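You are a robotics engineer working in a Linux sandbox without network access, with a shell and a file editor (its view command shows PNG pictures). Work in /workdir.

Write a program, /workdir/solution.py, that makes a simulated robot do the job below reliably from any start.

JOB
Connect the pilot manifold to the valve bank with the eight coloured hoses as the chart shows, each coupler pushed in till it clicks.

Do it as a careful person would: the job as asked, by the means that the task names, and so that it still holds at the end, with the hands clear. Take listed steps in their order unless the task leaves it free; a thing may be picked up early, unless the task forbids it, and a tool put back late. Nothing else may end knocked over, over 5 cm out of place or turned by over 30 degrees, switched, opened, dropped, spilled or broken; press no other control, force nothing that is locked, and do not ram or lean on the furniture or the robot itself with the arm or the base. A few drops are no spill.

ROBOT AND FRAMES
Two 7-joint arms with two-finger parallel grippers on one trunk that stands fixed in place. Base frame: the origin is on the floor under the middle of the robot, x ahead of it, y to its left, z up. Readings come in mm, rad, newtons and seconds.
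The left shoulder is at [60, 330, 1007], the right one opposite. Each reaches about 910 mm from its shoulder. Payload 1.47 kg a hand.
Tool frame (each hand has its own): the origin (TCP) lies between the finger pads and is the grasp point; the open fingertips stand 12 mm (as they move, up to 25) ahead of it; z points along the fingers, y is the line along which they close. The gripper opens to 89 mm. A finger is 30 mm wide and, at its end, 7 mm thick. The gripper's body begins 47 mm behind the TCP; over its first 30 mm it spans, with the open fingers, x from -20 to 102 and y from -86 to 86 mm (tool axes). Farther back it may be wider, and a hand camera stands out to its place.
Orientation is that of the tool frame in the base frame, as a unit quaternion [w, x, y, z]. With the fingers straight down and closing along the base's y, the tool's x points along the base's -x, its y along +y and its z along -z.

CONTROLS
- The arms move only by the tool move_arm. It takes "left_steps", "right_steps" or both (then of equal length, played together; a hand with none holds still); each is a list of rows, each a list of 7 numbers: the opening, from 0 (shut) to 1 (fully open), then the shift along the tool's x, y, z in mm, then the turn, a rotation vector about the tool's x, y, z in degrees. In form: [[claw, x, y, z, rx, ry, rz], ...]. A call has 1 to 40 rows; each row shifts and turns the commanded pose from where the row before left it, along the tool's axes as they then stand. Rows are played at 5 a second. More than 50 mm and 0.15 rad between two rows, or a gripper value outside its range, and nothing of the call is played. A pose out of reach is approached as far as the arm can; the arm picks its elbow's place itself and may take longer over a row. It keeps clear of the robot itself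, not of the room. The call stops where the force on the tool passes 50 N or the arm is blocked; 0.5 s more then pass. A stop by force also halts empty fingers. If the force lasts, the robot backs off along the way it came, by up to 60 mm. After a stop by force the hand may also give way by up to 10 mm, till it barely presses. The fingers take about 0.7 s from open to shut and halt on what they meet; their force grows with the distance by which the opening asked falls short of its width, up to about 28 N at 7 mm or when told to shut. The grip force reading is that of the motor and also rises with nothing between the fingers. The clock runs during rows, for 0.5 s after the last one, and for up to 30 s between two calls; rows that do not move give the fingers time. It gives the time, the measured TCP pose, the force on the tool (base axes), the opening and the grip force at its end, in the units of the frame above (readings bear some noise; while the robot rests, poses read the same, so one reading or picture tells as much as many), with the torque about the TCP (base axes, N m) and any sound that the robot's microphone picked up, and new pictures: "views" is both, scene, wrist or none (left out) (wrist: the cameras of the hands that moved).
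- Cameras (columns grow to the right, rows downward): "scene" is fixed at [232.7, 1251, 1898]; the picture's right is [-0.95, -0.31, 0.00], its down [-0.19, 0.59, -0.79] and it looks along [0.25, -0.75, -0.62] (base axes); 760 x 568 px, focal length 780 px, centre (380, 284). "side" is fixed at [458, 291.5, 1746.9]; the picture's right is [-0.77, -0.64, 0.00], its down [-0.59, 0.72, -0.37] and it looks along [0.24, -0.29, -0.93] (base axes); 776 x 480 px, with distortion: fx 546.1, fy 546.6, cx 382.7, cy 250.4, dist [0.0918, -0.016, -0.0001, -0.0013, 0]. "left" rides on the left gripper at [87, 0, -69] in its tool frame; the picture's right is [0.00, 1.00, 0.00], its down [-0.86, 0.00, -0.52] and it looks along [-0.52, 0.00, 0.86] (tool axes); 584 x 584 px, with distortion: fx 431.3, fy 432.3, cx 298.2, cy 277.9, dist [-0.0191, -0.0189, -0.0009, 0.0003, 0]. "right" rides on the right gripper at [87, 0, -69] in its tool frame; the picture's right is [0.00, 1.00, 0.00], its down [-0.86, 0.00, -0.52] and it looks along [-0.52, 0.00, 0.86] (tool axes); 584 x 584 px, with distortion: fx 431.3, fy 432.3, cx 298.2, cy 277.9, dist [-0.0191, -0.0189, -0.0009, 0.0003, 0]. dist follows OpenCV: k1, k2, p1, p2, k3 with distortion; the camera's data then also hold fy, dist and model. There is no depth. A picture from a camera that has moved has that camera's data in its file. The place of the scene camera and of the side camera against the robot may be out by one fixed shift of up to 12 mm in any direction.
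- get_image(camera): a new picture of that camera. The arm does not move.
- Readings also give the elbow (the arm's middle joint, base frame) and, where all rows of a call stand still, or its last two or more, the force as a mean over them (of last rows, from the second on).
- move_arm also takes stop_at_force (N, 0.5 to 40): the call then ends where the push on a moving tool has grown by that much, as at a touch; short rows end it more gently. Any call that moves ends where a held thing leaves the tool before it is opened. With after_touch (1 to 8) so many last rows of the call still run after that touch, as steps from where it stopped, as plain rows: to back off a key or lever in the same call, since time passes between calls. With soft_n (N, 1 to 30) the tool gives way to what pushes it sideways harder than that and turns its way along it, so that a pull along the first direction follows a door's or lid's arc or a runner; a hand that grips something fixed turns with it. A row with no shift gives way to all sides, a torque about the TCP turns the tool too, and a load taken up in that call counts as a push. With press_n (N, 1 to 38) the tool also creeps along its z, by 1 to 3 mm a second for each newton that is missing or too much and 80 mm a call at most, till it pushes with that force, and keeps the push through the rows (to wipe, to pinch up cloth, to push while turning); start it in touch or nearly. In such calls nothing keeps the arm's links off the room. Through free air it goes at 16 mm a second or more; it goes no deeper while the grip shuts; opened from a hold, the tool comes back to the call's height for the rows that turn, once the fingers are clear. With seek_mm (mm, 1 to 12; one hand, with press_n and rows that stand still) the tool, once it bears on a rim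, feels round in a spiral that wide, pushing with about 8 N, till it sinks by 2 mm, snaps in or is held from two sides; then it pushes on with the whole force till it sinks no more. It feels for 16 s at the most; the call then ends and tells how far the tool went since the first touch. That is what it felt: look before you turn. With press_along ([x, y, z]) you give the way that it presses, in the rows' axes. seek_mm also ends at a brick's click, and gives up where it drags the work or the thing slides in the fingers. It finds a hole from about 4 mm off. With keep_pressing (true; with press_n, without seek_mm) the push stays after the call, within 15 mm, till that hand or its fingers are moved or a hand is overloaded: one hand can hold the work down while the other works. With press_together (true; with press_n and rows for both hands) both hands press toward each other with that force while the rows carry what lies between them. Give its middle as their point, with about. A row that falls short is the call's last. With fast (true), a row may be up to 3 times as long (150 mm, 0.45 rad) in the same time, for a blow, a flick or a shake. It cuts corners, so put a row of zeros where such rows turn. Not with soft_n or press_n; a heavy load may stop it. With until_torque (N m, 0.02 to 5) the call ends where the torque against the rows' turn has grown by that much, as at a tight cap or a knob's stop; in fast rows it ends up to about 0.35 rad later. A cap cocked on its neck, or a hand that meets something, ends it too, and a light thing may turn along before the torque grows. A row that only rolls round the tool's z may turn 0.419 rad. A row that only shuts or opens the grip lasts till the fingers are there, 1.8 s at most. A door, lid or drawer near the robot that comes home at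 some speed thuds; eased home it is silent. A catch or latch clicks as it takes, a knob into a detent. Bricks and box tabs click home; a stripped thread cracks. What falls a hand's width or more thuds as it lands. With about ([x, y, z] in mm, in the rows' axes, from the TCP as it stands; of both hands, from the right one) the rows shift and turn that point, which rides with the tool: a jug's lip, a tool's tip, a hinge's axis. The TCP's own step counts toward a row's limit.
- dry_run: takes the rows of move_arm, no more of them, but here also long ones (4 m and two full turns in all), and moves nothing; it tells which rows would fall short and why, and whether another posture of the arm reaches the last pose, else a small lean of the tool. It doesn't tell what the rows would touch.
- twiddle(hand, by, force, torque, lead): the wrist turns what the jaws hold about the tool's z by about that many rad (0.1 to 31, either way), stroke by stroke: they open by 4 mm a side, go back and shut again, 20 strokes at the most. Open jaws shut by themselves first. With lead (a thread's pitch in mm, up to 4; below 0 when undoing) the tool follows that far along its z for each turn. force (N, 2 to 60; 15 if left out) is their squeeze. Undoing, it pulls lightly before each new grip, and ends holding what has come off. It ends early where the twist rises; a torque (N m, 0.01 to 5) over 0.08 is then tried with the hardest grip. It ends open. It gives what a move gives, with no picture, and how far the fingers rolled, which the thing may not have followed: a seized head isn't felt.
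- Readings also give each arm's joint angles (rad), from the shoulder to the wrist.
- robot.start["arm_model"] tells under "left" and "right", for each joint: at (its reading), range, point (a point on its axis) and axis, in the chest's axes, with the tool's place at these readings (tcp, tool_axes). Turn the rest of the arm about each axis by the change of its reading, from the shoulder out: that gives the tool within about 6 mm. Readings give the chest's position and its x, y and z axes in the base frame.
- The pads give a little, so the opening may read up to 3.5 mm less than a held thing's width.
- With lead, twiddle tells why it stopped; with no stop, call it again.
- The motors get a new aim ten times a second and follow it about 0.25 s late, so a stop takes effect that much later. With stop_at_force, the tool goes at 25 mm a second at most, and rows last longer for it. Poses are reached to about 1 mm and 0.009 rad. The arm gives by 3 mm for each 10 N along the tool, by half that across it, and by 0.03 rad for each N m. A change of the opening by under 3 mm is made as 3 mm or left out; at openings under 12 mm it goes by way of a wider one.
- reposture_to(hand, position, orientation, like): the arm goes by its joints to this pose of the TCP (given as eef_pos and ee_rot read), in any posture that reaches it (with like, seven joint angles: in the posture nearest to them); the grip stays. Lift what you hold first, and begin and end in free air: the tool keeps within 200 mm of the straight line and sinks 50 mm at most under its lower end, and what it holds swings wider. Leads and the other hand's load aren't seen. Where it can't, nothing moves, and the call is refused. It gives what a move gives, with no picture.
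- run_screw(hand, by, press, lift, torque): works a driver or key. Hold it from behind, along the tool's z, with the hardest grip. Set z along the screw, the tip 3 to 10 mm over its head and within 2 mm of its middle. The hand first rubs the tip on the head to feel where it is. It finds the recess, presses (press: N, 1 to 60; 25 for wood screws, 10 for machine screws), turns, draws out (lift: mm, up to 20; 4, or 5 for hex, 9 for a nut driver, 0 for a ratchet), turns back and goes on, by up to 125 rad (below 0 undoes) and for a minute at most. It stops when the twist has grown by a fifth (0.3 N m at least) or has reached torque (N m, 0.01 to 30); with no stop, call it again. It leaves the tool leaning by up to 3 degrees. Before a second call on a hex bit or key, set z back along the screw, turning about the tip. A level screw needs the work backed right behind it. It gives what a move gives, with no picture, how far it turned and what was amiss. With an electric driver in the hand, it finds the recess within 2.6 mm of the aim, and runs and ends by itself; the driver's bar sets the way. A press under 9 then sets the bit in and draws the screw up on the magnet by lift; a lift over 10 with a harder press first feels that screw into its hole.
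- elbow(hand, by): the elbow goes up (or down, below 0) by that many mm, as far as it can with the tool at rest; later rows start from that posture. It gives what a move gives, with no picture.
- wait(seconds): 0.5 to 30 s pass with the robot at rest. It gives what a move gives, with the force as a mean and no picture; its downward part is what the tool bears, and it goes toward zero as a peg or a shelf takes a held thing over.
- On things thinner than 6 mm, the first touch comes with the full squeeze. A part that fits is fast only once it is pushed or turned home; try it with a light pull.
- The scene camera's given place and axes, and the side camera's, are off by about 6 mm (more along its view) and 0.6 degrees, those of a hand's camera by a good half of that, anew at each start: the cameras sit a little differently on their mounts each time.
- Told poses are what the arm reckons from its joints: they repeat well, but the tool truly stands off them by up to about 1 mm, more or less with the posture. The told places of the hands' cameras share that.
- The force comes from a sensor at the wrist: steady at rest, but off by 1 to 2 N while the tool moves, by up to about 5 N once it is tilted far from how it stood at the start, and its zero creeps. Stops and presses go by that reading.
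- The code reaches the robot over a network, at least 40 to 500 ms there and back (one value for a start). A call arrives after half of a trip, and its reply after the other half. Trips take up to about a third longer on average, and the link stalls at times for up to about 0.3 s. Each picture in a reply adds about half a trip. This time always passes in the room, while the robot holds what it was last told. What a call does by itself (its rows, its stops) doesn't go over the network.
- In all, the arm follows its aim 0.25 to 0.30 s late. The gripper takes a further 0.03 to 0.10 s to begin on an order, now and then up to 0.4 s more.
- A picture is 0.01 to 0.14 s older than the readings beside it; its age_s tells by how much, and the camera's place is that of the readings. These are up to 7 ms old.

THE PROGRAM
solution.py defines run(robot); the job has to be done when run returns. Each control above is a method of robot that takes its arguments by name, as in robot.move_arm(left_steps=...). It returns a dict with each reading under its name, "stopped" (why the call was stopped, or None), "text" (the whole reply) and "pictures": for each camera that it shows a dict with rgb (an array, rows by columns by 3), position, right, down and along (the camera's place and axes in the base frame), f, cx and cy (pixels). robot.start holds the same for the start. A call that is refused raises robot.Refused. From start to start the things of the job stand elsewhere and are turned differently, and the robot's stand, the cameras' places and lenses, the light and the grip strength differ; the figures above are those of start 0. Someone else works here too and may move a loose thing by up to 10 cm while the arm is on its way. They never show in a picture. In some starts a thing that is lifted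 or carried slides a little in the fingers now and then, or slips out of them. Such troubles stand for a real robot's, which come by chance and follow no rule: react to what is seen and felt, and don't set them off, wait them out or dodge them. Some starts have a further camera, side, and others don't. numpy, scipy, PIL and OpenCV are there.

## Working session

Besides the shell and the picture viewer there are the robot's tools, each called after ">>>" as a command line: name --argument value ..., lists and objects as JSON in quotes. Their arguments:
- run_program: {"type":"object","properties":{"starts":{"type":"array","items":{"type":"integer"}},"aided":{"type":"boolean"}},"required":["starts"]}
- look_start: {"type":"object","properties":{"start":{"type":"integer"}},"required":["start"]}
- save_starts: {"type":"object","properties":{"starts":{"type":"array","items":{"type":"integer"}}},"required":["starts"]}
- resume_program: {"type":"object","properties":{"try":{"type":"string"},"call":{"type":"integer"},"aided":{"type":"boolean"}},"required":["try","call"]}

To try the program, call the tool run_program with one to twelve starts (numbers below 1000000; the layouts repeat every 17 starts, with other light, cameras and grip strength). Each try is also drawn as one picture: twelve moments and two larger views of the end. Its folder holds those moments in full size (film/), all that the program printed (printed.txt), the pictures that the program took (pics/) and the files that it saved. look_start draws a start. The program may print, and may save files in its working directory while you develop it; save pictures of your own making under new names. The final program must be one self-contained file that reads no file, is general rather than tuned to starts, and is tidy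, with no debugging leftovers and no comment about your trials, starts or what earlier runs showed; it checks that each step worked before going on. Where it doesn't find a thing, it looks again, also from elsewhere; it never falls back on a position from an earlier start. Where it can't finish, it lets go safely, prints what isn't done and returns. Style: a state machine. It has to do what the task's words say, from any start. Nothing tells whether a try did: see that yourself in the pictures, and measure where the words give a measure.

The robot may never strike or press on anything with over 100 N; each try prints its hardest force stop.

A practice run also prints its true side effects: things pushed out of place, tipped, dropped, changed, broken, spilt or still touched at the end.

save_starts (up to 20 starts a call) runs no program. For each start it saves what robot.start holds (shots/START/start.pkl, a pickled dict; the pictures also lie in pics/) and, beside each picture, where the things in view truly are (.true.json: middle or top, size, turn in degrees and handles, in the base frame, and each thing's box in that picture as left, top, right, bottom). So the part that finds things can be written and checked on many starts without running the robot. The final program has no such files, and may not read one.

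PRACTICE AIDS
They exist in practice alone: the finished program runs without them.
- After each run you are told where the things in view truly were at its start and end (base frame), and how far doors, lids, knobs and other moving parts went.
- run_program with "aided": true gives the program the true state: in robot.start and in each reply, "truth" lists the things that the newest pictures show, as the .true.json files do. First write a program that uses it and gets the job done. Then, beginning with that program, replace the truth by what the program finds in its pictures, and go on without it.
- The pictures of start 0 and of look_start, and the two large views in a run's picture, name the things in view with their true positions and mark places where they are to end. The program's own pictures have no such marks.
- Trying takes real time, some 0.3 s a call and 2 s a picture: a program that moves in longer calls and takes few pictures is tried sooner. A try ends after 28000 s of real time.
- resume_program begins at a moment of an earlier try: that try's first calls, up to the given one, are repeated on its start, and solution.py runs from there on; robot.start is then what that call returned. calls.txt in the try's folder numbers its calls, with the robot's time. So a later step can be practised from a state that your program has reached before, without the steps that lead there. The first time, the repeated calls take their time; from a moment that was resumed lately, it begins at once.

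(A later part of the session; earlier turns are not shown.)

```bash
cd /workdir && ls && ls dev runs && cat dev/base2.py dev/kin2.py
```

```text
dev
pics
runs
shots
solution.py
start0
tmp
dev:
ba.py
base.py
base2.py
cam.py
data.py
e1.py
e2.py
e3.py
e4.py
e5.py
kin.py
kin2.py
lg.sh
mont.py

runs:
002_start0
003_start0
004_start0
005_start0
006_start0
007_start0
008_start0
009_start0
010_start0
010_start17
010_start34
011_start0
011_start1
011_start2
011_start3
011_start4
011_start5
011_start6
011_start7
011_start8
012_start10
012_start11
012_start12
012_start13
012_start14
012_start15
012_start16
012_start9
013_start8
014_start8
import numpy as np, cv2, pickle, time
from scipy.spatial.transform import Rotation as Rot
np.set_printoptions(precision=2, suppress=True, linewidth=200)
def log(*a):
    with open('log.txt', 'a') as f: print(*a, file=f)
def unit(v):
    v = np.asarray(v, float); return v / np.linalg.norm(v)
def vec(*a): return np.array(a, float)
def rot(axis, deg): return Rot.from_rotvec(unit(axis) * np.radians(deg)).as_matrix()
X, Y, Z = np.eye(3)
def ins(yaw, th): return rot(Z, yaw) @ rot(Y, -th) @ np.diag([1., -1, -1])
ALPHA = 12
def hold(up, ahead, lean=ALPHA):
    u = unit(up); w = unit(np.asarray(ahead, float) - u * (u @ ahead))
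    return np.column_stack([u, np.cross(w, u), w]) @ rot(Y, -lean)
class Bot:
    def __init__(s, robot):
        s.robot = robot; s.last = dict(robot.start); s.claw = {h: min(1, robot.start[h + '_finger_gap'] / 89) for h in ('left', 'right')}; s.n = 0; s.t0 = time.time()
        st = robot.start if 'arm_model' in robot.start else pickle.load(open('/workdir/shots/0/start.pkl', 'rb'))
        s.kin = {h: Kin(st, h) for h in ('left', 'right')}; s.truth = robot.start.get('truth')
    def pose(s, h):
        q = s.last[h + '_ee_rot']
        return np.array(s.last[h + '_eef_pos'], float), Rot.from_quat([q[1], q[2], q[3], q[0]]).as_matrix()
    def note(s, r, hands=(), tag=''):
        s.n += 1
        if 'time' in r: s.last = {**s.last, **r}
        if r.get('truth'): s.truth = r['truth']
        log(f'#{s.n} {tag} t={r.get("time")} real={time.time()-s.t0:.0f} stop={r.get("stopped")} heard={r.get("heard")}', [(k, v) for k, v in r.items() if 'went' in k] or '')
        for h in hands: log('    ', h, r[h + '_eef_pos'], 'F', r[h + '_force'], 'gap', r[h + '_finger_gap'], 'q', np.round(r[h + '_joint angles'], 2))
        return r
    def move(s, ways, claw={}, step=45, turn=0.14, still=0, tag='', **kw):
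        s.claw.update(claw); at = {h: s.pose(h) for h in ways}; rows = {h: [] for h in ways}
        for i in range(len(next(iter(ways.values())))):
            to = {h: (np.asarray(w[i][0], float), at[h][1] if w[i][1] is None else w[i][1]) for h, w in ways.items()}
            rv = {h: Rot.from_matrix(at[h][1].T @ to[h][1]).as_rotvec() for h in ways}
            n = max(1, *(int(np.ceil(max(np.linalg.norm(to[h][0] - at[h][0]) / step, np.linalg.norm(rv[h]) / turn))) for h in ways))
            for h in ways:
                d = (to[h][0] - at[h][0]) / n; R = at[h][1]
                for _ in range(n):
                    rows[h].append([s.claw[h], *map(float, R.T @ d), *map(float, np.degrees(rv[h] / n))]); R = R @ Rot.from_rotvec(rv[h] / n).as_matrix()
            at = to
        for h in ways: rows[h] += [[s.claw[h], 0, 0, 0, 0, 0, 0]] * still
        while len(rows[h]) > 40:
            s.note(s.robot.move_arm(**{h + '_steps': r[:40] for h, r in rows.items()})); rows = {h: r[40:] for h, r in rows.items()}
        r = s.note(s.robot.move_arm(**{h + '_steps': r for h, r in rows.items()}, **kw), ways, tag)
        for h in ways:
            p, R = s.pose(h); e = p - at[h][0]; a = np.degrees(Rot.from_matrix(R.T @ at[h][1]).magnitude())
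            if np.linalg.norm(e) > 3 or a > 1.5: log('     ERR', h, e, round(a, 1))
        return r
    def go(s, h, way, claw=None, **kw): return s.move({h: way}, {} if claw is None else {h: claw}, **kw)
    def grip(s, h, claw, n=1, **kw):
        s.claw[h] = claw
        return s.note(s.robot.move_arm(**{h + '_steps': [[claw, 0, 0, 0, 0, 0, 0]] * n}, **kw), [h], 'grip')
    def pic(s, cam): return s.note(s.robot.get_image(camera=cam), (), 'pic ' + cam)
    def wait(s, t): return s.note(s.robot.wait(seconds=t), (), 'wait')
    def post(s, h, p, R, like):
        q = Rot.from_matrix(R).as_quat()
        return s.note(s.robot.reposture_to(hand=h, position=[float(v) for v in p], orientation=[float(q[3]), *map(float, q[:3])], like=[float(v) for v in like]), [h], f'post like {np.round(like, 2)}')
    def swing(s, h, p, R, seed, n=3):
        k = s.kin[h]; q1, ok = k.ik(np.asarray(p, float), R, seed); assert ok
        q0 = np.array(s.last[h + '_joint angles']); p0 = k.fk(q0)[0]
        for t in np.linspace(0, 1, n + 1)[1:]:
            q = k.at_point(q0 + (q1 - q0) * t, p0 + (p - p0) * t); s.post(h, *k.fk(q)[:2], q)
    def things(s, name):
        T = s.truth if isinstance(s.truth, list) else s.truth.get('things', [])
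        return [t for t in T if name in t['name']]
    def tell(s, name):
        for t in s.things(name): log('      T', t['name'], t['centre'], 'yaw', t.get('yaw'), 'tilt', t.get('tilt'))
UPPER = [0, 0, 0, 2, 0, 1, 0]
LOWER = [-0.27, 0.81, 0.70, 2.37, 0.02, -1.24, -0.50]
SIDE = dict(left=1, right=-1); OTHER = dict(left='right', right='left')
PORT = {str(i + 1): vec(702 + (22 if i < 4 else -22), 171 - 46 * (i % 4), 789.3) for i in range(8)}
PORT.update({f'{n} {r}': vec(702 + (25 if r == 'B' else -25), -33 - 46 * i, 789.3) for i, n in enumerate(['BOOM', 'SHAKER', 'STEER', 'DRIVE']) for r in 'AB'})
class Kin:
    def __init__(s, start, h):
        m = start['arm_model'][h]
        C = np.array(start['chest axes'], float).T; c = np.array(start['chest position'], float)
        s.at = np.array(m['at']); s.lim = np.array(m['range'])
        s.pt = np.array(m['point']) @ C.T + c; s.ax = np.array([unit(a) for a in m['axis']]) @ C.T
        s.tcp = C @ np.array(m['tcp']) + c
        u, _, vt = np.linalg.svd(C @ np.array(m['tool_axes']).T); s.R0 = u @ vt
        s.K = np.array([[[0, -a[2], a[1]], [a[2], 0, -a[0]], [-a[1], a[0], 0]] for a in s.ax]); s.K2 = s.K @ s.K
    def fk(s, q):
        d = np.asarray(q) - s.at
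        Rs = np.eye(3) + np.sin(d)[:, None, None] * s.K + (1 - np.cos(d))[:, None, None] * s.K2
        R = np.eye(3); t = np.zeros(3); P = np.zeros((7, 3)); A = np.zeros((7, 3))
        for i in range(7):
            P[i] = R @ s.pt[i] + t; A[i] = R @ s.ax[i]
            R = R @ Rs[i]; t = P[i] - R @ s.pt[i]
        return R @ s.tcp + t, R @ s.R0, P, A
    def ik(s, p, R, q, iters=60, margin=0.08):
        q = np.array(q, float); lo = s.lim[:, 0] + margin; hi = s.lim[:, 1] - margin; lo[3] = 0.55
        for it in range(iters):
            p0, R0, P, A = s.fk(q)
            e = np.r_[p - p0, 200 * cv2.Rodrigues(R @ R0.T)[0].ravel()]
            n = np.linalg.norm(e)
            if n < 0.3: return q, True
            J = np.vstack([np.cross(A, p0 - P).T, 200 * A.T])
            if n > 80: e *= 80 / n
            dq = J.T @ np.linalg.solve(J @ J.T + 100 * np.eye(6), e)
            stuck = ((q <= lo) & (dq < 0)) | ((q >= hi) & (dq > 0))
            if stuck.any():
                J[:, stuck] = 0; dq = J.T @ np.linalg.solve(J @ J.T + 100 * np.eye(6), e)
            q = np.clip(q + dq, lo, hi)
        return q, False
    def at_point(s, q, p):
        q = np.array(q, float)
        for it in range(30):
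            p0, R0, P, A = s.fk(q); e = p - p0; n = np.linalg.norm(e)
            if n < 0.5: break
            J = np.cross(A, p0 - P).T; J[:, 4:] = 0
            q = np.clip(q + J.T @ np.linalg.solve(J @ J.T + 100 * np.eye(3), e * min(1, 60 / n)), s.lim[:, 0] + .08, s.lim[:, 1] - .08)
        return q
```

```bash
cd /workdir && cat dev/e5.py && cat dev/ba.py dev/data.py dev/cam.py dev/lg.sh dev/mont.py
```

```text
def take(b, A, c, up):
    s = SIDE[A]; R = hold(up, -Z); g = c + unit(up) * 6.5; p = g - R[:, 2] * 19.5; 
    b.go(A, [(p + Z * 110, R)], claw=0.42); b.go(A, [(p + Z * 40, R)], views='wrist')
    b.go(A, [(p + Z * 4, R)], step=20); b.go(A, [(p - Z * 4, R)], stop_at_force=4, tag='touch')
    b.go(A, [(b.pose(A)[0] + Z * 1.5, None)]); b.grip(A, 0, views='wrist')
    return R
def hang(b, A):
    s = SIDE[A]; p, R = b.pose(A)
    b.go(A, [(p + Z * 25, R), (vec(640, s * 480, 880), hold(-s * Y, -Z)), (vec(630, s * 470, 1130), hold(-s * Y, X * .6 - Z)), (vec(620, s * 320, 1330), hold(-s * Y - Z * .4, X - Z * .6))], step=35, views='scene', tag='hang')
def catch(b, A, col):
    s = SIDE[A]; B = OTHER[A]; R = ins(s * 45, 90 - ALPHA)
    b.swing(B, vec(620, s * 250, 880) - R[:, 2] * 130, R, LOWER)
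    b.grip(B, 1); p = b.pose(A)[0]
    b.go(A, [(p - Z * 115, None)], step=30, still=8, views='scene'); b.tell(col + ' coupler')
    b.go(A, [(p - Z * 75, None)], step=3); b.go(A, [(p, None)], step=15)
    for i in range(7):
        b.pic(B); b.tell(col + ' coupler')
    b.pic('scene'); b.tell(col + ' coupler')
    c = np.array(min(b.things(col + ' coupler'), key=lambda t: t['centre'][2])['centre']); g = c + Z * 6.5; p = g - R[:, 2] * 15
    b.go(B, [(p - R[:, 2] * 50, R)], views='wrist'); b.tell(col + ' coupler')
    b.go(B, [(p, R)], views='wrist'); b.tell(col + ' coupler'); b.grip(B, 0, views='wrist'); b.tell(col + ' coupler')
def carry(b, A, yaws):
    s = SIDE[A]; B = OTHER[A]
    b.move({A: [(vec(600, s * 120, 1170), hold(-s * Y + Z * .3, X - Z * .6))], B: [(vec(590, -s * 110, 900), ins(yaws[B], 90 - ALPHA))]}, step=35, views='scene')
    b.swing(A, vec(600, s * 130, 900), ins(yaws[A], 90 - ALPHA), LOWER)
    b.pic('scene'); b.pic('side')
def tip(b, h, col):
    p, R = b.pose(h); t = min(b.things(col + ' coupler'), key=lambda t: np.linalg.norm(t['centre'] - p))
    o = np.array(t['centre']) - Z * 26.5; log('   in hand', R.T @ (o - p), 'tilt', t['tilt']); return R.T @ (o - p)
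def plug(b, col, ports, yaws):
    Rs = {h: ins(yaws[h], 90 - ALPHA) for h in ports}; o = {h: tip(b, h, col) for h in ports}
    at = lambda h, dz, back=0: (PORT[ports[h]] + Z * dz - Rs[h] @ o[h] - X * back, Rs[h])
    b.move({h: [at(h, 25, 80), at(h, 25)] for h in ports}, step=30, views='both')
    b.move({h: [at(h, 5)] for h in ports}, step=10, views='wrist'); b.tell(col + ' coupler')
    for h in ports:
        b.go(h, [at(h, -10)], stop_at_force=5, tag='enter')
        if b.pose(h)[0][2] > at(h, -5)[0][2]:
            b.note(b.robot.move_arm(**{h + '_steps': [[0] * 7] * 2}, press_n=15, seek_mm=5, press_along=[float(v) for v in Rs[h].T @ -Z]), [h], 'seek')
    b.pic('scene'); b.tell(col + ' coupler')
    for h in ports:
        b.go(h, [at(h, -14)], stop_at_force=8, tag='seat'); p = b.pose(h)[0]
        b.grip(h, 0.3); b.go(h, [(p + Z * 31 + rot(Z, yaws[h]) @ X * 4, None)], views='wrist'); b.grip(h, 0, views='wrist')
        if h == 'left': b.go(h, [(b.pose(h)[0] - Z * 40, None)], stop_at_force=40, tag='push')
        else: b.note(b.robot.move_arm(**{h + '_steps': [[0] * 7] * 8}, press_n=36, press_along=[float(v) for v in Rs[h].T @ -Z]), [h], 'press')
        b.pic(h); b.tell(col + ' coupler')
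        b.grip(h, 0.3)
    b.move({h: [(b.pose(h)[0] - rot(Z, yaws[h]) @ X * 110 + Z * 20, None), (vec(560, SIDE[h] * 280, 950), ins(0, 78))] for h in ports}, step=30, views='both'); b.pic('side')
def run(robot):
    b = Bot(robot); b.claw['right'] = 0
    for col, A, ports in (('blue', 'right', dict(left='2', right='SHAKER A')), ('green', 'right', dict(left='4', right='DRIVE A')), ('orange', 'left', dict(left='5', right='BOOM A'))):
        s = SIDE[A]
        if col != 'blue':
            if b.last[A + '_joint angles'][5] < 0: b.swing(A, vec(600, 300 * s, 1000), ins(0, 31), UPPER)
            b.pic('scene'); t = max(b.things(col + ' coupler'), key=lambda t: t['centre'][1] * s)
            take(b, A, np.array(t['centre']), rot(Z, t['yaw']) @ (-s * Y)); hang(b, A)
        catch(b, A, col); yaws = dict(left=-20, right=15)
        carry(b, A, yaws); plug(b, col, ports, yaws)
import sys; sys.path.insert(0,'dev')
from data import *
from scipy.optimize import least_squares
from scipy.spatial.transform import Rotation as Rot
from scipy import ndimage
np.set_printoptions(precision=2,suppress=True,linewidth=200)
def discs(c,im,z=789,x0=640,x1=765,y0=-215,y1=215,k=2):
    g=cv2.cvtColor(im,cv2.COLOR_BGR2GRAY).astype(np.float32)
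    X,Y=np.meshgrid(np.arange(x0,x1,1/k),np.arange(y0,y1,1/k),indexing='ij')
    uv=c.proj(np.c_[X.ravel(),Y.ravel(),np.full(X.size,z)]).reshape(*X.shape,2).astype(np.float32)
    o=np.log(cv2.remap(g,uv[...,0],uv[...,1],cv2.INTER_LINEAR,borderMode=cv2.BORDER_CONSTANT,borderValue=0)+40)
    o=cv2.GaussianBlur(o,(0,0),0.8)
    sh=lambda r,a: cv2.warpAffine(o,np.float32([[1,0,-r*k*np.cos(a)],[0,1,-r*k*np.sin(a)]]),o.shape[::-1],borderMode=cv2.BORDER_REPLICATE)
    D=np.array([sh(5.6,a)-sh(3.3,a) for a in np.arange(16)*np.pi/8])
    s=np.sort(D,0)[:8].mean(0)
    mx=(s==ndimage.maximum_filter(s,21))&(s>0.04)
    out=[]
    for i,j in zip(*np.nonzero(mx)):
        # refine: circle through the steepest rise along rays
        a=np.arange(24)*np.pi/12; r=np.arange(2.6,6.3,0.1)*k; ci,cj=float(i),float(j)
        for it in range(2):
            pr=ndimage.map_coordinates(np.exp(o),[ci+np.outer(np.sin(a),r),cj+np.outer(np.cos(a),r)],order=1)
            d=np.clip(np.gradient(pr,axis=1),0,None)**3; rr=(d*r).sum(1)/(d.sum(1)+1e-9)
            A=np.c_[np.sin(a),np.cos(a),np.ones(24)]; f=np.linalg.lstsq(A,rr,rcond=None)[0]; ci+=f[0]; cj+=f[1]
        out.append([x0+ci/k,y0+cj/k,s[i,j],f[2]/k,np.std(rr-A@f)/k])
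    return np.array(out).reshape(-1,5)
NOM=np.array([[x,y] for x in (723,680) for y in (171,126,81,36)]+[[x,y] for x in (726,677) for y in (-34,-79,-124,-169)],float)
def corr(c,m):
    import copy; d=copy.copy(c); d.p=c.p+m[:3]@c.R; d.R=Rot.from_rotvec(np.radians(m[3:6])).as_matrix()@c.R; return d
def observe(n,h,ks):
    obs=[]
    for k in ks:
        c,im=load(pics(n,h)[k]); d=discs(c,im)
        d=d[(d[:,4]<0.35)&(abs(d[:,3]-4.4)<0.7)]
        if not len(d): continue
        dist=np.linalg.norm(d[:,None,:2]-NOM[None],axis=2)
        for j in range(16):
            i=dist[:,j].argmin()
            if dist[i,j]<14: obs.append((k,c,j,c.proj([d[i,0],d[i,1],789])[0],d[i]))
    return obs
if __name__=='__main__':
    allP=[]
    for n in range(17):
        O={h:observe(n,h,[1,2,4,5,6,7,8,9]) for h in ('left','right')}
        def res(v):
            P=np.c_[v[13:].reshape(16,2),np.full(16,v[12])]; r=[]
            for hi,h in enumerate(O):
                for k in set(o[0] for o in O[h]):
                    oo=[o for o in O[h] if o[0]==k]; c=corr(oo[0][1],v[6*hi:6*hi+6])
                    Q=P[[o[2] for o in oo]]
                    r.append(((c.proj(Q)-np.array([o[3] for o in oo]))*np.linalg.norm(Q-c.p,axis=1)[:,None]/431).ravel())
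            return np.concatenate(r+[v[:12]*np.tile([.1,.1,.1,1,1,1],2)*0.5,(v[13:]-NOM.ravel())*.01])
        s=least_squares(res,np.r_[np.zeros(12),789,NOM.ravel()],loss='soft_l1',f_scale=0.5)
        P=s.x[13:].reshape(16,2); allP.append(P)
        print(n,[len(o) for o in O.values()],'rms %.2f max %.2f'%(np.sqrt(np.mean(s.fun[:-44]**2)),abs(s.fun[:-44]).max()),s.x[:12],'z %.1f'%s.x[12],P.mean(0), 'r %.2f'%np.mean([o[4][3] for o in O['left']]))
    A=np.array(allP); print(A.mean(0).T,A.std(0).T, (A-A.mean(1,keepdims=True)).std(0).T,sep='\n')
import glob,sys,numpy as np,cv2
sys.path.insert(0,'/workdir/dev')
from cam import *
from mont import mont
def survey(n): return f'/workdir/runs/{"011" if n<9 else "012"}_start{n}'
def pics(n,h): return [f[:-4] for f in sorted(glob.glob(survey(n)+f'/pics/*_{h}.png'))]
import numpy as np, cv2, json
class Cam:
    def __init__(s,d):
        s.p=np.array(d['position'],float); s.R=np.array([d['right'],d['down'],d['along']],float)
        s.K=np.array([[d['f'],0,d['cx']],[0,d.get('fy',d['f']),d['cy']],[0,0,1.]]); s.D=np.array(d.get('dist',[0]*5),float)
    def proj(s,P):
        P=np.atleast_2d(P).astype(float); Q=(P-s.p)@s.R.T
        return cv2.projectPoints(Q,np.zeros(3),np.zeros(3),s.K,s.D)[0][:,0]
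    def ray(s,uv):
        n=cv2.undistortPoints(np.array(uv,float).reshape(-1,1,2),s.K,s.D)[:,0]
        d=np.c_[n,np.ones(len(n))]@s.R
        return d/np.linalg.norm(d,axis=1)[:,None]
    def plane(s,uv,z):
        d=s.ray(uv); return s.p+d*((z-s.p[2])/d[:,2])[:,None]
def load(f): return Cam(json.load(open(f+'.json'))), cv2.imread(f+'.png')
def tri(obs):
    A=np.zeros((3,3));b=np.zeros(3)
    for c,uv in obs:
        d=c.ray(uv)[0];M=np.eye(3)-np.outer(d,d);A+=M;b+=M@c.p
    P=np.linalg.solve(A,b); return P,[np.round(c.proj(P)[0]-uv,1) for c,uv in obs]
def ortho(c,im,z,x0,x1,y0,y1,k):
    X,Y=np.meshgrid(np.arange(x1,x0,-1/k),np.arange(y1,y0,-1/k),indexing='ij')
    uv=c.proj(np.c_[X.ravel(),Y.ravel(),np.full(X.size,z)]).reshape(*X.shape,2).astype(np.float32)
    return cv2.remap(im,uv[...,0],uv[...,1],cv2.INTER_CUBIC)
#!/bin/bash
# compact log view
sed 's/ stop=None//; s/ heard=None//; s/stop=stopped in row \([0-9]*\) ([a-z]* hand): the force on the tool changed by as much as was asked.*heard=/TOUCH\1 heard=/; s/ q \[.*\]$//; s/ real=[0-9]*//; s/t=None//' "$1" | awk '{ if ($0 ~ /^#/) printf "\n%s", $0; else { gsub(/^ +/," "); printf " |%s", $0 } }' | sed 's/\.0,/,/g; s/\.0\]/]/g; s/  */ /g' | cut -c1-${2:-260}
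import sys,cv2,numpy as np
def mont(files,out,cols=3,size=None,label=True):
    ims=[]
    for f in files:
        im=cv2.imread(f) if isinstance(f,str) else f
        if size: im=cv2.resize(im,size,interpolation=cv2.INTER_AREA)
        im=im.copy()
        if label and isinstance(f,str): cv2.putText(im,f.split('/')[-1][:-4],(5,18),0,0.6,(0,255,255),2)
        ims.append(im)
    h=max(i.shape[0] for i in ims); w=max(i.shape[1] for i in ims)
    ims=[cv2.copyMakeBorder(i,0,h-i.shape[0],0,w-i.shape[1],0) for i in ims]
    while len(ims)%cols: ims.append(ims[0]*0)
    cv2.imwrite(out,np.vstack([np.hstack(ims[i:i+cols]) for i in range(0,len(ims),cols)]))
if __name__=='__main__':
    out,cols,s=sys.argv[1],int(sys.argv[2]),int(sys.argv[3])
    mont(sys.argv[4:],out,cols,(s,s) if s else None)
```

View /workdir/start0/pics/000_scene.png

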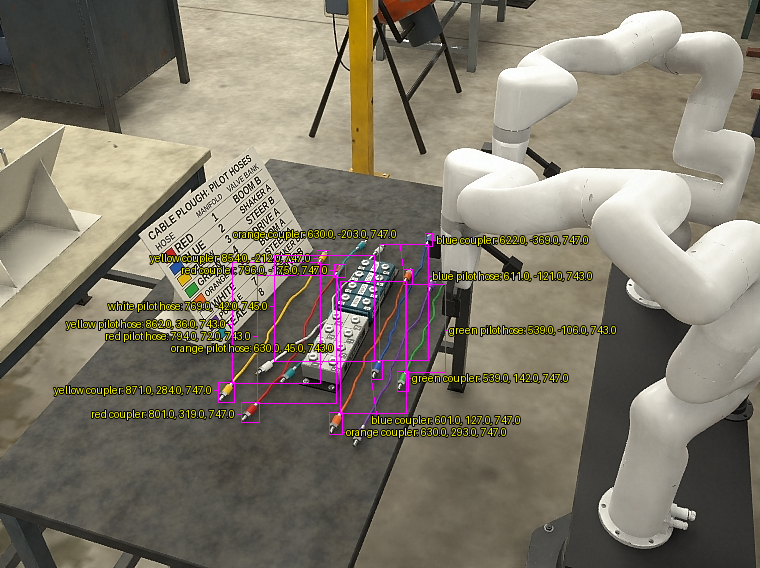

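```bash
cd /workdir && ls runs/014_start8 runs/014_start8/pics runs/011_start0/pics shots | head -150; bash dev/lg.sh runs/014_start8/log.txt | head -120
```

```text
runs/011_start0/pics:
000_left.json
000_left.png
000_right.json
000_right.png
000_scene.json
000_scene.png
000_side.json
000_side.png
009_left.json
009_left.png
010_right.json
010_right.png
011_left.json
011_left.png
012_left.json
012_left.png
013_left.json
013_left.png
015_left.json
015_left.png
016_left.json
016_left.png
021_left.json
021_left.png
022_left.json
022_left.png
024_left.json
024_left.png
025_right.json
025_right.png
026_right.json
026_right.png
028_right.json
028_right.png
029_right.json
029_right.png
031_right.json
031_right.png
036_right.json
036_right.png
037_right.json
037_right.png
038_right.json
038_right.png
040_scene.json
040_scene.png

runs/014_start8:
calls.txt
film
film.png
log.txt
pics
printed.txt
solution.py

runs/014_start8/pics:
019_scene.json
019_scene.png
025_scene.json
025_scene.png
029_left.json
029_left.png
030_left.json
030_left.png
031_left.json
031_left.png
032_left.json
032_left.png
033_left.json
033_left.png
034_left.json
034_left.png
035_left.json
035_left.png
036_scene.json
036_scene.png
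037_left.json
037_left.png
038_left.json
038_left.png
039_left.json
039_left.png
040_scene.json
040_scene.png
044_scene.json
044_scene.png
045_side.json
045_side.png
046_left.json
046_left.png
046_right.json
046_right.png
046_scene.json
046_scene.png
047_left.json
047_left.png
047_right.json
047_right.png
052_scene.json
052_scene.png
055_left.json
055_left.png
056_left.json
056_left.png
059_left.json
059_left.png
063_right.json
063_right.png
065_right.json
065_right.png
067_right.json
067_right.png
070_left.json
070_left.png
070_right.json
070_right.png
070_scene.json
070_scene.png
071_side.json
071_side.png
075_scene.json
075_scene.png
077_right.json
077_right.png
082_right.json
082_right.png
083_scene.json
083_scene.png
089_scene.json
089_scene.png
092_left.json
092_left.png
093_left.json
093_left.png
094_left.json
094_left.png
095_left.json
095_left.png
097_left.json
097_left.png
098_left.json
098_left.png
099_left.json
099_left.png
100_scene.json
100_scene.png
101_left.json
101_left.png

#1 post like [ 0.12 -0.04 0.22 2.48 -0.03 -0.07 -0.14] t=26.8 | left [576.4, 146.4, 969] F [0.7, 1, -0.4] gap 88.8
#2 post like [ 0.09 0.3 0.52 2.42 0.04 -0.57 -0.41] t=28.3 | left [553.3, -6.8, 938.1] F [1.4, 2.1, 0] gap 88.8
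#3 post like [ 0.21 0.97 0.81 2.05 0.11 -1.07 -0.68] t=30.1 | left [530, -160.1, 907.6] F [1.9, 3, 0.4] gap 88.8
#4 grip t=31.0 | left [529.9, -160, 907.4] F [1.9, 3.1, 0.4] gap 88.8
#5 t=34.0 | right [620.6, -320.7, 1215.4] F [-0.2, -0.1, -0.4] gap 16.4 | T blue coupler [620, -278, 764] yaw -11.0 tilt 32 | T blue coupler [639, -334, 1209] yaw 148.0 tilt 112
#6 t=37.5 | right [620.1, -320.9, 1255.3] F [-0.2, 0, -0.9] gap 16.4
#7 t=39.4 | right [620.4, -320.8, 1329.4] F [-0.2, 0.1, -0.9] gap 16.4
#8 pic left | T blue coupler [662, -249, 856] yaw -4.0 tilt 4 | T blue coupler [639, -334, 1323] yaw 148.0 tilt 112
#9 pic left | T blue coupler [653, -259, 855] yaw -3.0 tilt 3 | T blue coupler [639, -334, 1323] yaw 148.0 tilt 112
#10 pic left | T blue coupler [635, -275, 854] yaw -2.0 tilt 3 | T blue coupler [639, -334, 1323] yaw 148.0 tilt 112
#11 pic left | T blue coupler [623, -283, 855] yaw -1.0 tilt 5 | T blue coupler [639, -334, 1323] yaw 148.0 tilt 112
#12 pic left | T blue coupler [628, -275, 855] yaw -2.0 tilt 3 | T blue coupler [639, -334, 1323] yaw 148.0 tilt 112
#13 pic left | T blue coupler [645, -259, 855] yaw -3.0 tilt 2 | T blue coupler [639, -334, 1323] yaw 148.0 tilt 112
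#14 pic left | T blue coupler [659, -249, 856] yaw -4.0 tilt 4 | T blue coupler [639, -334, 1323] yaw 148.0 tilt 112
#15 pic scene | T blue coupler [658, -254, 856] yaw -4.0 tilt 4 | T blue coupler [639, -334, 1323] yaw 148.0 tilt 112
#16 t=42.2 | left [613, -209.5, 875] F [1.1, 2.8, -0.2] gap 88.8 | T blue coupler [655, -258, 855] yaw -4.0 tilt 4 | T blue coupler [639, -334, 1323] yaw 148.0 tilt 112
#17 t=43.4 | left [647.7, -243, 865.7] F [2, 3.4, 0.4] gap 88.8 | T blue coupler [658, -251, 856] yaw -4.0 tilt 4 | T blue coupler [639, -334, 1323] yaw 148.0 tilt 112
#18 grip t=44.9 | left [648.2, -243.1, 866.4] F [1.7, 3, 0.3] gap 14.4 | T blue coupler [664, -259, 855] yaw 16.0 tilt 3 | T blue coupler [639, -334, 1323] yaw 148.0 tilt 112
#19 t=47.8 | right [599.7, -120.5, 1170.7] F [0.1, -0.2, -0.3] gap 16.4 | left [587.9, 110, 900.3] F [0.9, 3.3, -0.1] gap 14.4
#20 post like [-0.27 -0.15 0.54 2.37 -0.46 -0.16 -0.36] t=49.6 | right [599.9, -123.4, 1080.6] F [-0.1, 0.2, -0.7] gap 16.4
#21 post like [-0.32 0.23 0.63 2.52 -0.14 -0.75 -0.44] t=51.1 | right [599.5, -126.4, 990.5] F [-0.2, -0.1, -0.3] gap 16.4
#22 post like [-0.21 0.81 0.73 2.4 0.17 -1.35 -0.52] t=52.6 | right [599.5, -130.3, 899.9] F [-0.1, -0.2, -0.2] gap 16.8
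#23 pic scene 
#24 pic side | in hand [-32.16 -0.86 29.78] tilt 4 | in hand [-31.21 -0.07 28.27] tilt 1
#25 t=54.9 | left [703.5, 131.7, 851.9] F [0.6, 3.7, 0.1] gap 14.4 | right [656.6, -83.7, 850.4] F [-0.3, 0.1, -0.4] gap 16.8
#26 t=56.1 | left [702.7, 131.8, 832.2] F [1.4, 3.8, 0.4] gap 14.4 | right [656.9, -84.1, 831.6] F [-0.1, -0.1, -0.3] gap 16.8 | T blue coupler [724, 124, 821] yaw 41.0 tilt 4 | T blue coupler [677, -79, 822] yaw -135.0 tilt 0
#27 enter t=57.6 stop=stopped in row 1 (left hand): the force on the tool changed by as much as was asked; the commanded pose now lies on the row's line, as far along as the tool got | left [702.1, 132.1, 825.7] F [0.7, 4.1, 0.7] gap 14.4 | ERR left [-0.52 0.2
#28 seek t=60.4 stop=stopped in row 2 (left hand): it sank and bears again, or is held from two sides; the commanded pose is now the measured one [('the left tool went since the first touch', [-0.6, 0.4, -5.5])] | left [700.9, 133.3, 819.2] F [1.5, 3.9, 1.3] g
#29 enter t=61.7 | right [656.7, -84.1, 815] F [0.2, 0.4, -0.2] gap 16.4
#30 pic scene | T blue coupler [722, 125, 808] yaw 42.0 tilt 5 | T blue coupler [677, -79, 806] yaw -134.0 tilt 0
#31 seat t=63.0 stop=stopped in row 1 (left hand): the force on the tool changed by as much as was asked; the commanded pose now lies on the row's line, as far along as the tool got | left [701.1, 133.3, 819] F [1, 3.8, 0.3] gap 14.4 | ERR left [-1.52 1.43 6.0
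#32 grip t=64.0 | left [701.1, 133.4, 819] F [1, 3.8, 0.6] gap 26.4
#33 t=64.9 | left [704, 132, 849.6] F [0.9, 3.4, 0.9] gap 26.4
#34 grip t=66.2 | left [704.1, 131.9, 850] F [1.5, 3.6, 0.8] gap 4.4
#35 push t=68.5 TOUCH1 heard=snap | left [704.8, 131.8, 847.3] F [-2.6, 5.7, 3.4] gap 4.4 | ERR left [ 0.7 -0.1 37.3] 3.1
#36 pic left | T blue coupler [724, 125, 803] yaw 14.0 tilt 0 | T blue coupler [677, -79, 805] yaw -134.0 tilt 0
#37 grip t=70.6 | left [703.8, 132.5, 847.6] F [1.4, 4, 1] gap 26.4
#38 seat t=71.5 | right [656.9, -84, 813.6] F [-0.8, 1.9, 2.4] gap 16.4
#39 grip t=73.3 | right [656.9, -84.1, 813.5] F [-0.3, 0.1, 0.1] gap 26.4
#40 t=74.2 | right [660.3, -83.4, 842.6] F [-0.3, -0.2, 0.1] gap 26.4
#41 grip t=75.5 | right [660.4, -83.4, 842.9] F [-0.3, -0.2, 0.3] gap 8.4
#42 press t=77.9 heard=snap | right [661.5, -82.7, 836.9] F [-10.5, -4.9, 34.7] gap 8.0
#43 pic right | T blue coupler [724, 125, 803] yaw 14.0 tilt 0 | T blue coupler [677, -79, 803] yaw -134.0 tilt 1
#44 grip t=79.7 | right [663.9, -81.5, 835.8] F [-5.5, -2.3, 34.2] gap 24.8
#45 t=82.7 | left [562.7, 279.2, 947.4] F [0.9, 3.9, 0.9] gap 26.4 | right [564.5, -281.2, 933.2] F [-0.3, -0.1, 0] gap 27.2 | ERR left [ 2.7 -0.8 -2.6] 0.1 | ERR right [ 4.5 -1.2 -16.8] 3.2
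#46 pic side 
#47 post like [-0.34 0.07 0.48 2.71 0.14 -0.73 -0.18] t=84.6 | right [576.1, -287, 955.8] F [-0.2, 0.1, 0] gap 27.2
#48 post like [-0.17 -0.12 0.25 2.57 0.04 -0.15 -0.04] t=86.2 | right [587.7, -293.8, 977.8] F [-0.3, 0.3, -0.1] gap 27.2
#49 post like [ 0.02 -0.1 0.04 2.28 -0.07 0.43 0.11] t=87.7 | right [599.7, -300.4, 999.8] F [-0.2, -0.1, 0] gap 27.2
#50 pic scene 
#51 t=91.2 | right [532.5, -265, 876.5] F [-0.1, -0.1, 0.1] gap 37.2
#52 t=92.4 | right [531.6, -264.8, 805.6] F [-0.2, -0.4, -0.1] gap 36.8
#53 t=93.5 | right [532.6, -265.5, 770.8] F [0, -0.3, 0.1] gap 37.2
#54 touch t=94.7 stop=stopped in row 1 (right hand): the force on the tool changed by as much as was asked; the commanded pose now lies on the row's line, as far along as the tool got | right [532.2, -265.6, 767.2] F [-0.5, -0.3, 1.1] gap 36.8 | ERR right [ 0.
#55 t=95.5 | right [532.2, -265.4, 768.3] F [-0.2, -0.1, 0] gap 37.2
#56 grip t=96.8 | right [532.1, -265.4, 768.3] F [-0.3, -0.3, 0] gap 16.4
#57 hang t=102.6 | right [619.6, -318.2, 1330.6] F [-0.5, 0.1, -0.7] gap 16.4
#58 post like [-0.3 0.57 0.82 2.63 0.21 -1.27 -0.48] t=103.8 | left [551.2, 131.4, 933.8] F [1.3, 2.8, 0.9] gap 26.4
#59 post like [-0.06 0.73 0.83 2.41 0.16 -1.17 -0.58] t=105.1 | left [541, -14.1, 920.3] F [1.5, 2.9, 0.5] gap 26.4
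#60 post like [ 0.21 0.97 0.81 2.05 0.11 -1.07 -0.68] t=107.1 | left [530.4, -159.3, 906.9] F [1.8, 2.9, 0.5] gap 26.4
#61 grip t=109.4 | left [530.1, -160.6, 907.2] F [1.7, 3.2, 0.4] gap 88.8
#62 t=112.4 | right [619.4, -318.8, 1215.2] F [-0.3, 0, -0.3] gap 16.4 | T green coupler [608, -232, 765] yaw -12.0 tilt 28 | T green coupler [638, -332, 1209] yaw 148.0 tilt 112
#63 t=116.0 | right [619.5, -319.4, 1255.2] F [-0.4, 0, -0.8] gap 16.4
#64 t=117.8 | right [619.9, -318, 1329.8] F [-0.3, -0.1, -0.8] gap 16.4
#65 pic left | T green coupler [663, -269, 855] yaw -5.0 tilt 5 | T green coupler [638, -331, 1324] yaw 148.0 tilt 112
#66 pic left | T green coupler [649, -253, 855] yaw -5.0 tilt 3 | T green coupler [638, -331, 1324] yaw 148.0 tilt 112
#67 pic left | T green coupler [627, -245, 856] yaw -3.0 tilt 2 | T green coupler [638, -331, 1324] yaw 148.0 tilt 112
#68 pic left | T green coupler [619, -254, 855] yaw -2.0 tilt 2 | T green coupler [638, -331, 1324] yaw 148.0 tilt 112
#69 pic left | T green coupler [634, -274, 854] yaw -3.0 tilt 3 | T green coupler [638, -331, 1324] yaw 148.0 tilt 112
#70 pic left | T green coupler [655, -280, 854] yaw -5.0 tilt 5 | T green coupler [638, -331, 1324] yaw 148.0 tilt 112
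#71 pic left | T green coupler [663, -271, 855] yaw -5.0 tilt 5 | T green coupler [638, -331, 1324] yaw 148.0 tilt 112
#72 pic scene | T green coupler [652, -255, 855] yaw -5.0 tilt 3 | T green coupler [638, -331, 1324] yaw 148.0 tilt 112
#73 t=120.7 | left [606.1, -210.4, 874.8] F [1.7, 3.1, 0.3] gap 88.8 | T green coupler [649, -252, 855] yaw -5.0 tilt 3 | T green coupler [638, -331, 1324] yaw 148.0 tilt 112
#74 t=121.9 | left [642.5, -243.8, 864.7] F [1.7, 2.8, 0.4] gap 88.8 | T green coupler [652, -255, 855] yaw -5.0 tilt 3 | T green coupler [638, -331, 1324] yaw 148.0 tilt 112
#75 grip t=123.5 | left [642.2, -244.1, 864.2] F [1.4, 2.7, 0.5] gap 15.2 | T green coupler [659, -263, 854] yaw 5.0 tilt 3 | T green coupler [638, -331, 1324] yaw 148.0 tilt 112
#76 t=127.2 | right [599.9, -120.5, 1170.3] F [-0.1, 0.1, -0.3] gap 16.4 | left [590.7, 109.2, 900] F [0.9, 3.4, 0.3] gap 15.2
#77 post like [-0.38 -0.16 0.66 2.39 -0.39 -0.18 -0.4 ] t=129.6 | right [600.4, -125, 1080.8] F [-0.3, -0.1, -0.3] gap 16.4
#78 post like [-0.37 0.24 0.69 2.52 -0.11 -0.77 -0.46] t=131.1 | right [599.4, -127.4, 990.2] F [-0.3, 0, -0.3] gap 16.8
#79 post like [-0.21 0.81 0.73 2.4 0.17 -1.35 -0.52] t=132.6 | right [599.7, -130.1, 900.8] F [-0.5, 0.3, -0.2] gap 16.8
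#80 pic scene 
#81 pic side | in hand [-30.34 0.76 32.26] tilt 3 | in hand [-32.23 0.29 28.12] tilt 1
#82 t=135.6 | left [700.1, 41.7, 851.3] F [0.7, 3.3, 0.2] gap 15.2 | right [656.5, -176.5, 851.3] F [-0.4, 0, -0.2] gap 16.8
#83 t=137.1 | left [700.6, 43.2, 830.7] F [1.4, 3.4, 0.5] gap 15.2 | right [656.8, -175.6, 831.6] F [-0.5, 0, -0.2] gap 16.8 | T green coupler [724, 34, 820] yaw 30.0 tilt 3 | T green coupler [677, -171, 822] yaw -135.0 tilt 1
#84 enter t=138.6 stop=stopped in row 1 (left hand): the force on the tool changed by as much as was asked; the commanded pose now lies on the row's line, as far along as the tool got | left [699.9, 42.7, 823.8] F [1, 3.3, 0.5] gap 14.8 | ERR left [-0.64 0.35 
#85 seek t=156.5 [('the left tool went since the first touch', [1.3, 0.9, -1])] | left [701.8, 43.3, 813.4] F [-2.4, 5.2, 9.9] gap 14.4
#86 enter t=157.8 | right [656.9, -176, 816.5] F [-0.4, -0.1, -0.1] gap 16.4
#87 pic scene | T green coupler [724, 33, 804] yaw 34.0 tilt 0 | T green coupler [677, -171, 807] yaw -135.0 tilt 0
#88 seat t=158.8 | left [701.2, 41.3, 813.5] F [-0.9, 3.9, 10.2] gap 14.4
#89 grip t=160.3 | left [701.2, 41.4, 813.5] F [1.2, 3.2, 0.7] gap 26.4
#90 t=161.1 | left [704.4, 40, 835.8] F [1.2, 3.7, 0.8] gap 26.4 | ERR left [-0.56 0.07 -8.7 ] 1.0
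#91 grip t=162.3 | left [704.8, 40.1, 836.3] F [1.3, 3.7, 0.4] gap 14.4
#92 push t=164.6 heard=snap | left [707.5, 39.1, 815.8] F [-3, 5, 24.2] gap 14.8 | ERR left [ 2.7 -1. 19.5] 2.4
#93 pic left | T green coupler [724, 33, 803] yaw 38.0 tilt 0 | T green coupler [677, -171, 807] yaw -135.0 tilt 0
#94 grip t=166.3 | left [707.5, 39.1, 815.7] F [1.1, 3.6, 0.8] gap 26.4
#95 seat t=167.1 | right [656.8, -175.9, 813.9] F [-1.8, -0.4, 2.8] gap 16.4
#96 grip t=168.2 | right [656.7, -175.8, 812] F [-0.4, -0.1, 0.2] gap 26.4
#97 t=169.2 | right [661, -175.4, 845.2] F [-0.5, -0.2, -0.1] gap 26.4
#98 grip t=170.5 | right [660.9, -175.3, 845.5] F [-0.4, -0.3, 0.1] gap 8.0
#99 press t=172.8 heard=snap | right [662.1, -174.8, 836.5] F [-11.2, -3.7, 35.6] gap 8.4
#100 pic right | T green coupler [724, 33, 803] yaw 37.0 tilt 0 | T green coupler [677, -171, 803] yaw -143.0 tilt 1
#101 grip t=175.2 | right [666.9, -173.8, 835.5] F [0.4, -0.2, 31.4] gap 27.6
#102 t=178.2 | left [562.5, 279.1, 940] F [0.5, 3.6, 1.2] gap 26.4 | right [560.4, -281.1, 932.5] F [-0.3, 0.2, 0] gap 26.4 | ERR left [ 2.5 -0.9 -10. ] 2.5 | ERR right [ 0.4 -1.1 -17.5] 3.2
#103 pic side 
#104 post like [-0.36 0.06 0.51 2.72 0.17 -0.74 -0.2 ] t=180.2 | left [574.9, 287.2, 960.5] F [0.8, 2.8, 0.5] gap 26.4
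#105 post like [-0.18 -0.12 0.26 2.57 0.05 -0.16 -0.04] t=181.8 | left [587.1, 293.3, 979.8] F [0.3, 1.7, 0.2] gap 26.4
#106 post like [ 0.02 -0.1 0.04 2.28 -0.06 0.43 0.11] t=183.3 | left [599.4, 300.2, 1000.4] F [-0.1, 0.9, 0.2] gap 26.4
#107 pic scene 
#108 t=186.8 | left [629, 262.2, 875.8] F [-0.2, 0.5, 0.4] gap 37.6
#109 t=187.9 | left [628.7, 262.9, 806.3] F [-0.3, 0.6, 0.6] gap 37.6
#110 t=189.0 | left [629.3, 262.8, 770.3] F [-0.3, 0.5, 0.4] gap 37.6
#111 touch t=190.2 stop=stopped in row 1 (left hand): the force on the tool changed by as much as was asked; the commanded pose now lies on the row's line, as far along as the tool got | left [628.7, 262.6, 766.6] F [-0.4, 0.2, 0.9] gap 37.6 | ERR left [-0.12 
#112 t=191.0 | left [628.7, 262.5, 767.7] F [-0.1, 0.6, 0.2] gap 37.6
#113 grip t=192.3 | left [628.7, 262.5, 767.6] F [-0.2, 0.4, 0.2] gap 16.4
#114 hang t=197.9 | left [620.5, 318.1, 1331] F [0.2, 3.8, 0.1] gap 16.4
#115 post like [-0.26 0.54 0.77 2.63 0.21 -1.23 -0.44] t=199.9 | right [551.1, -135.7, 924.3] F [-0.3, 0, 0.1] gap 26.4
#116 post like [-0.04 0.71 0.8 2.41 0.16 -1.15 -0.56] t=201.0 | right [540.1, 13.2, 915.2] F [-0.5, 0.3, 0.3] gap 26.4
#117 post like [ 0.21 0.97 0.81 2.05 0.11 -1.07 -0.68] t=203.0 | right [529.7, 159.4, 906.7] F [-0.1, -0.1, 0.2] gap 26.4
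#118 grip t=204.7 | right [530.1, 159.9, 907] F [-0.1, 0, 0.1] gap 88.8
#119 t=207.8 | left [620.6, 318.5, 1215.5] F [-0.1, 3.8, 0.5] gap 16.4 | T orange coupler [638, 332, 1210] yaw 0.0 tilt 112 | T orange coupler [639, 228, 765] yaw -105.0 tilt 23
```

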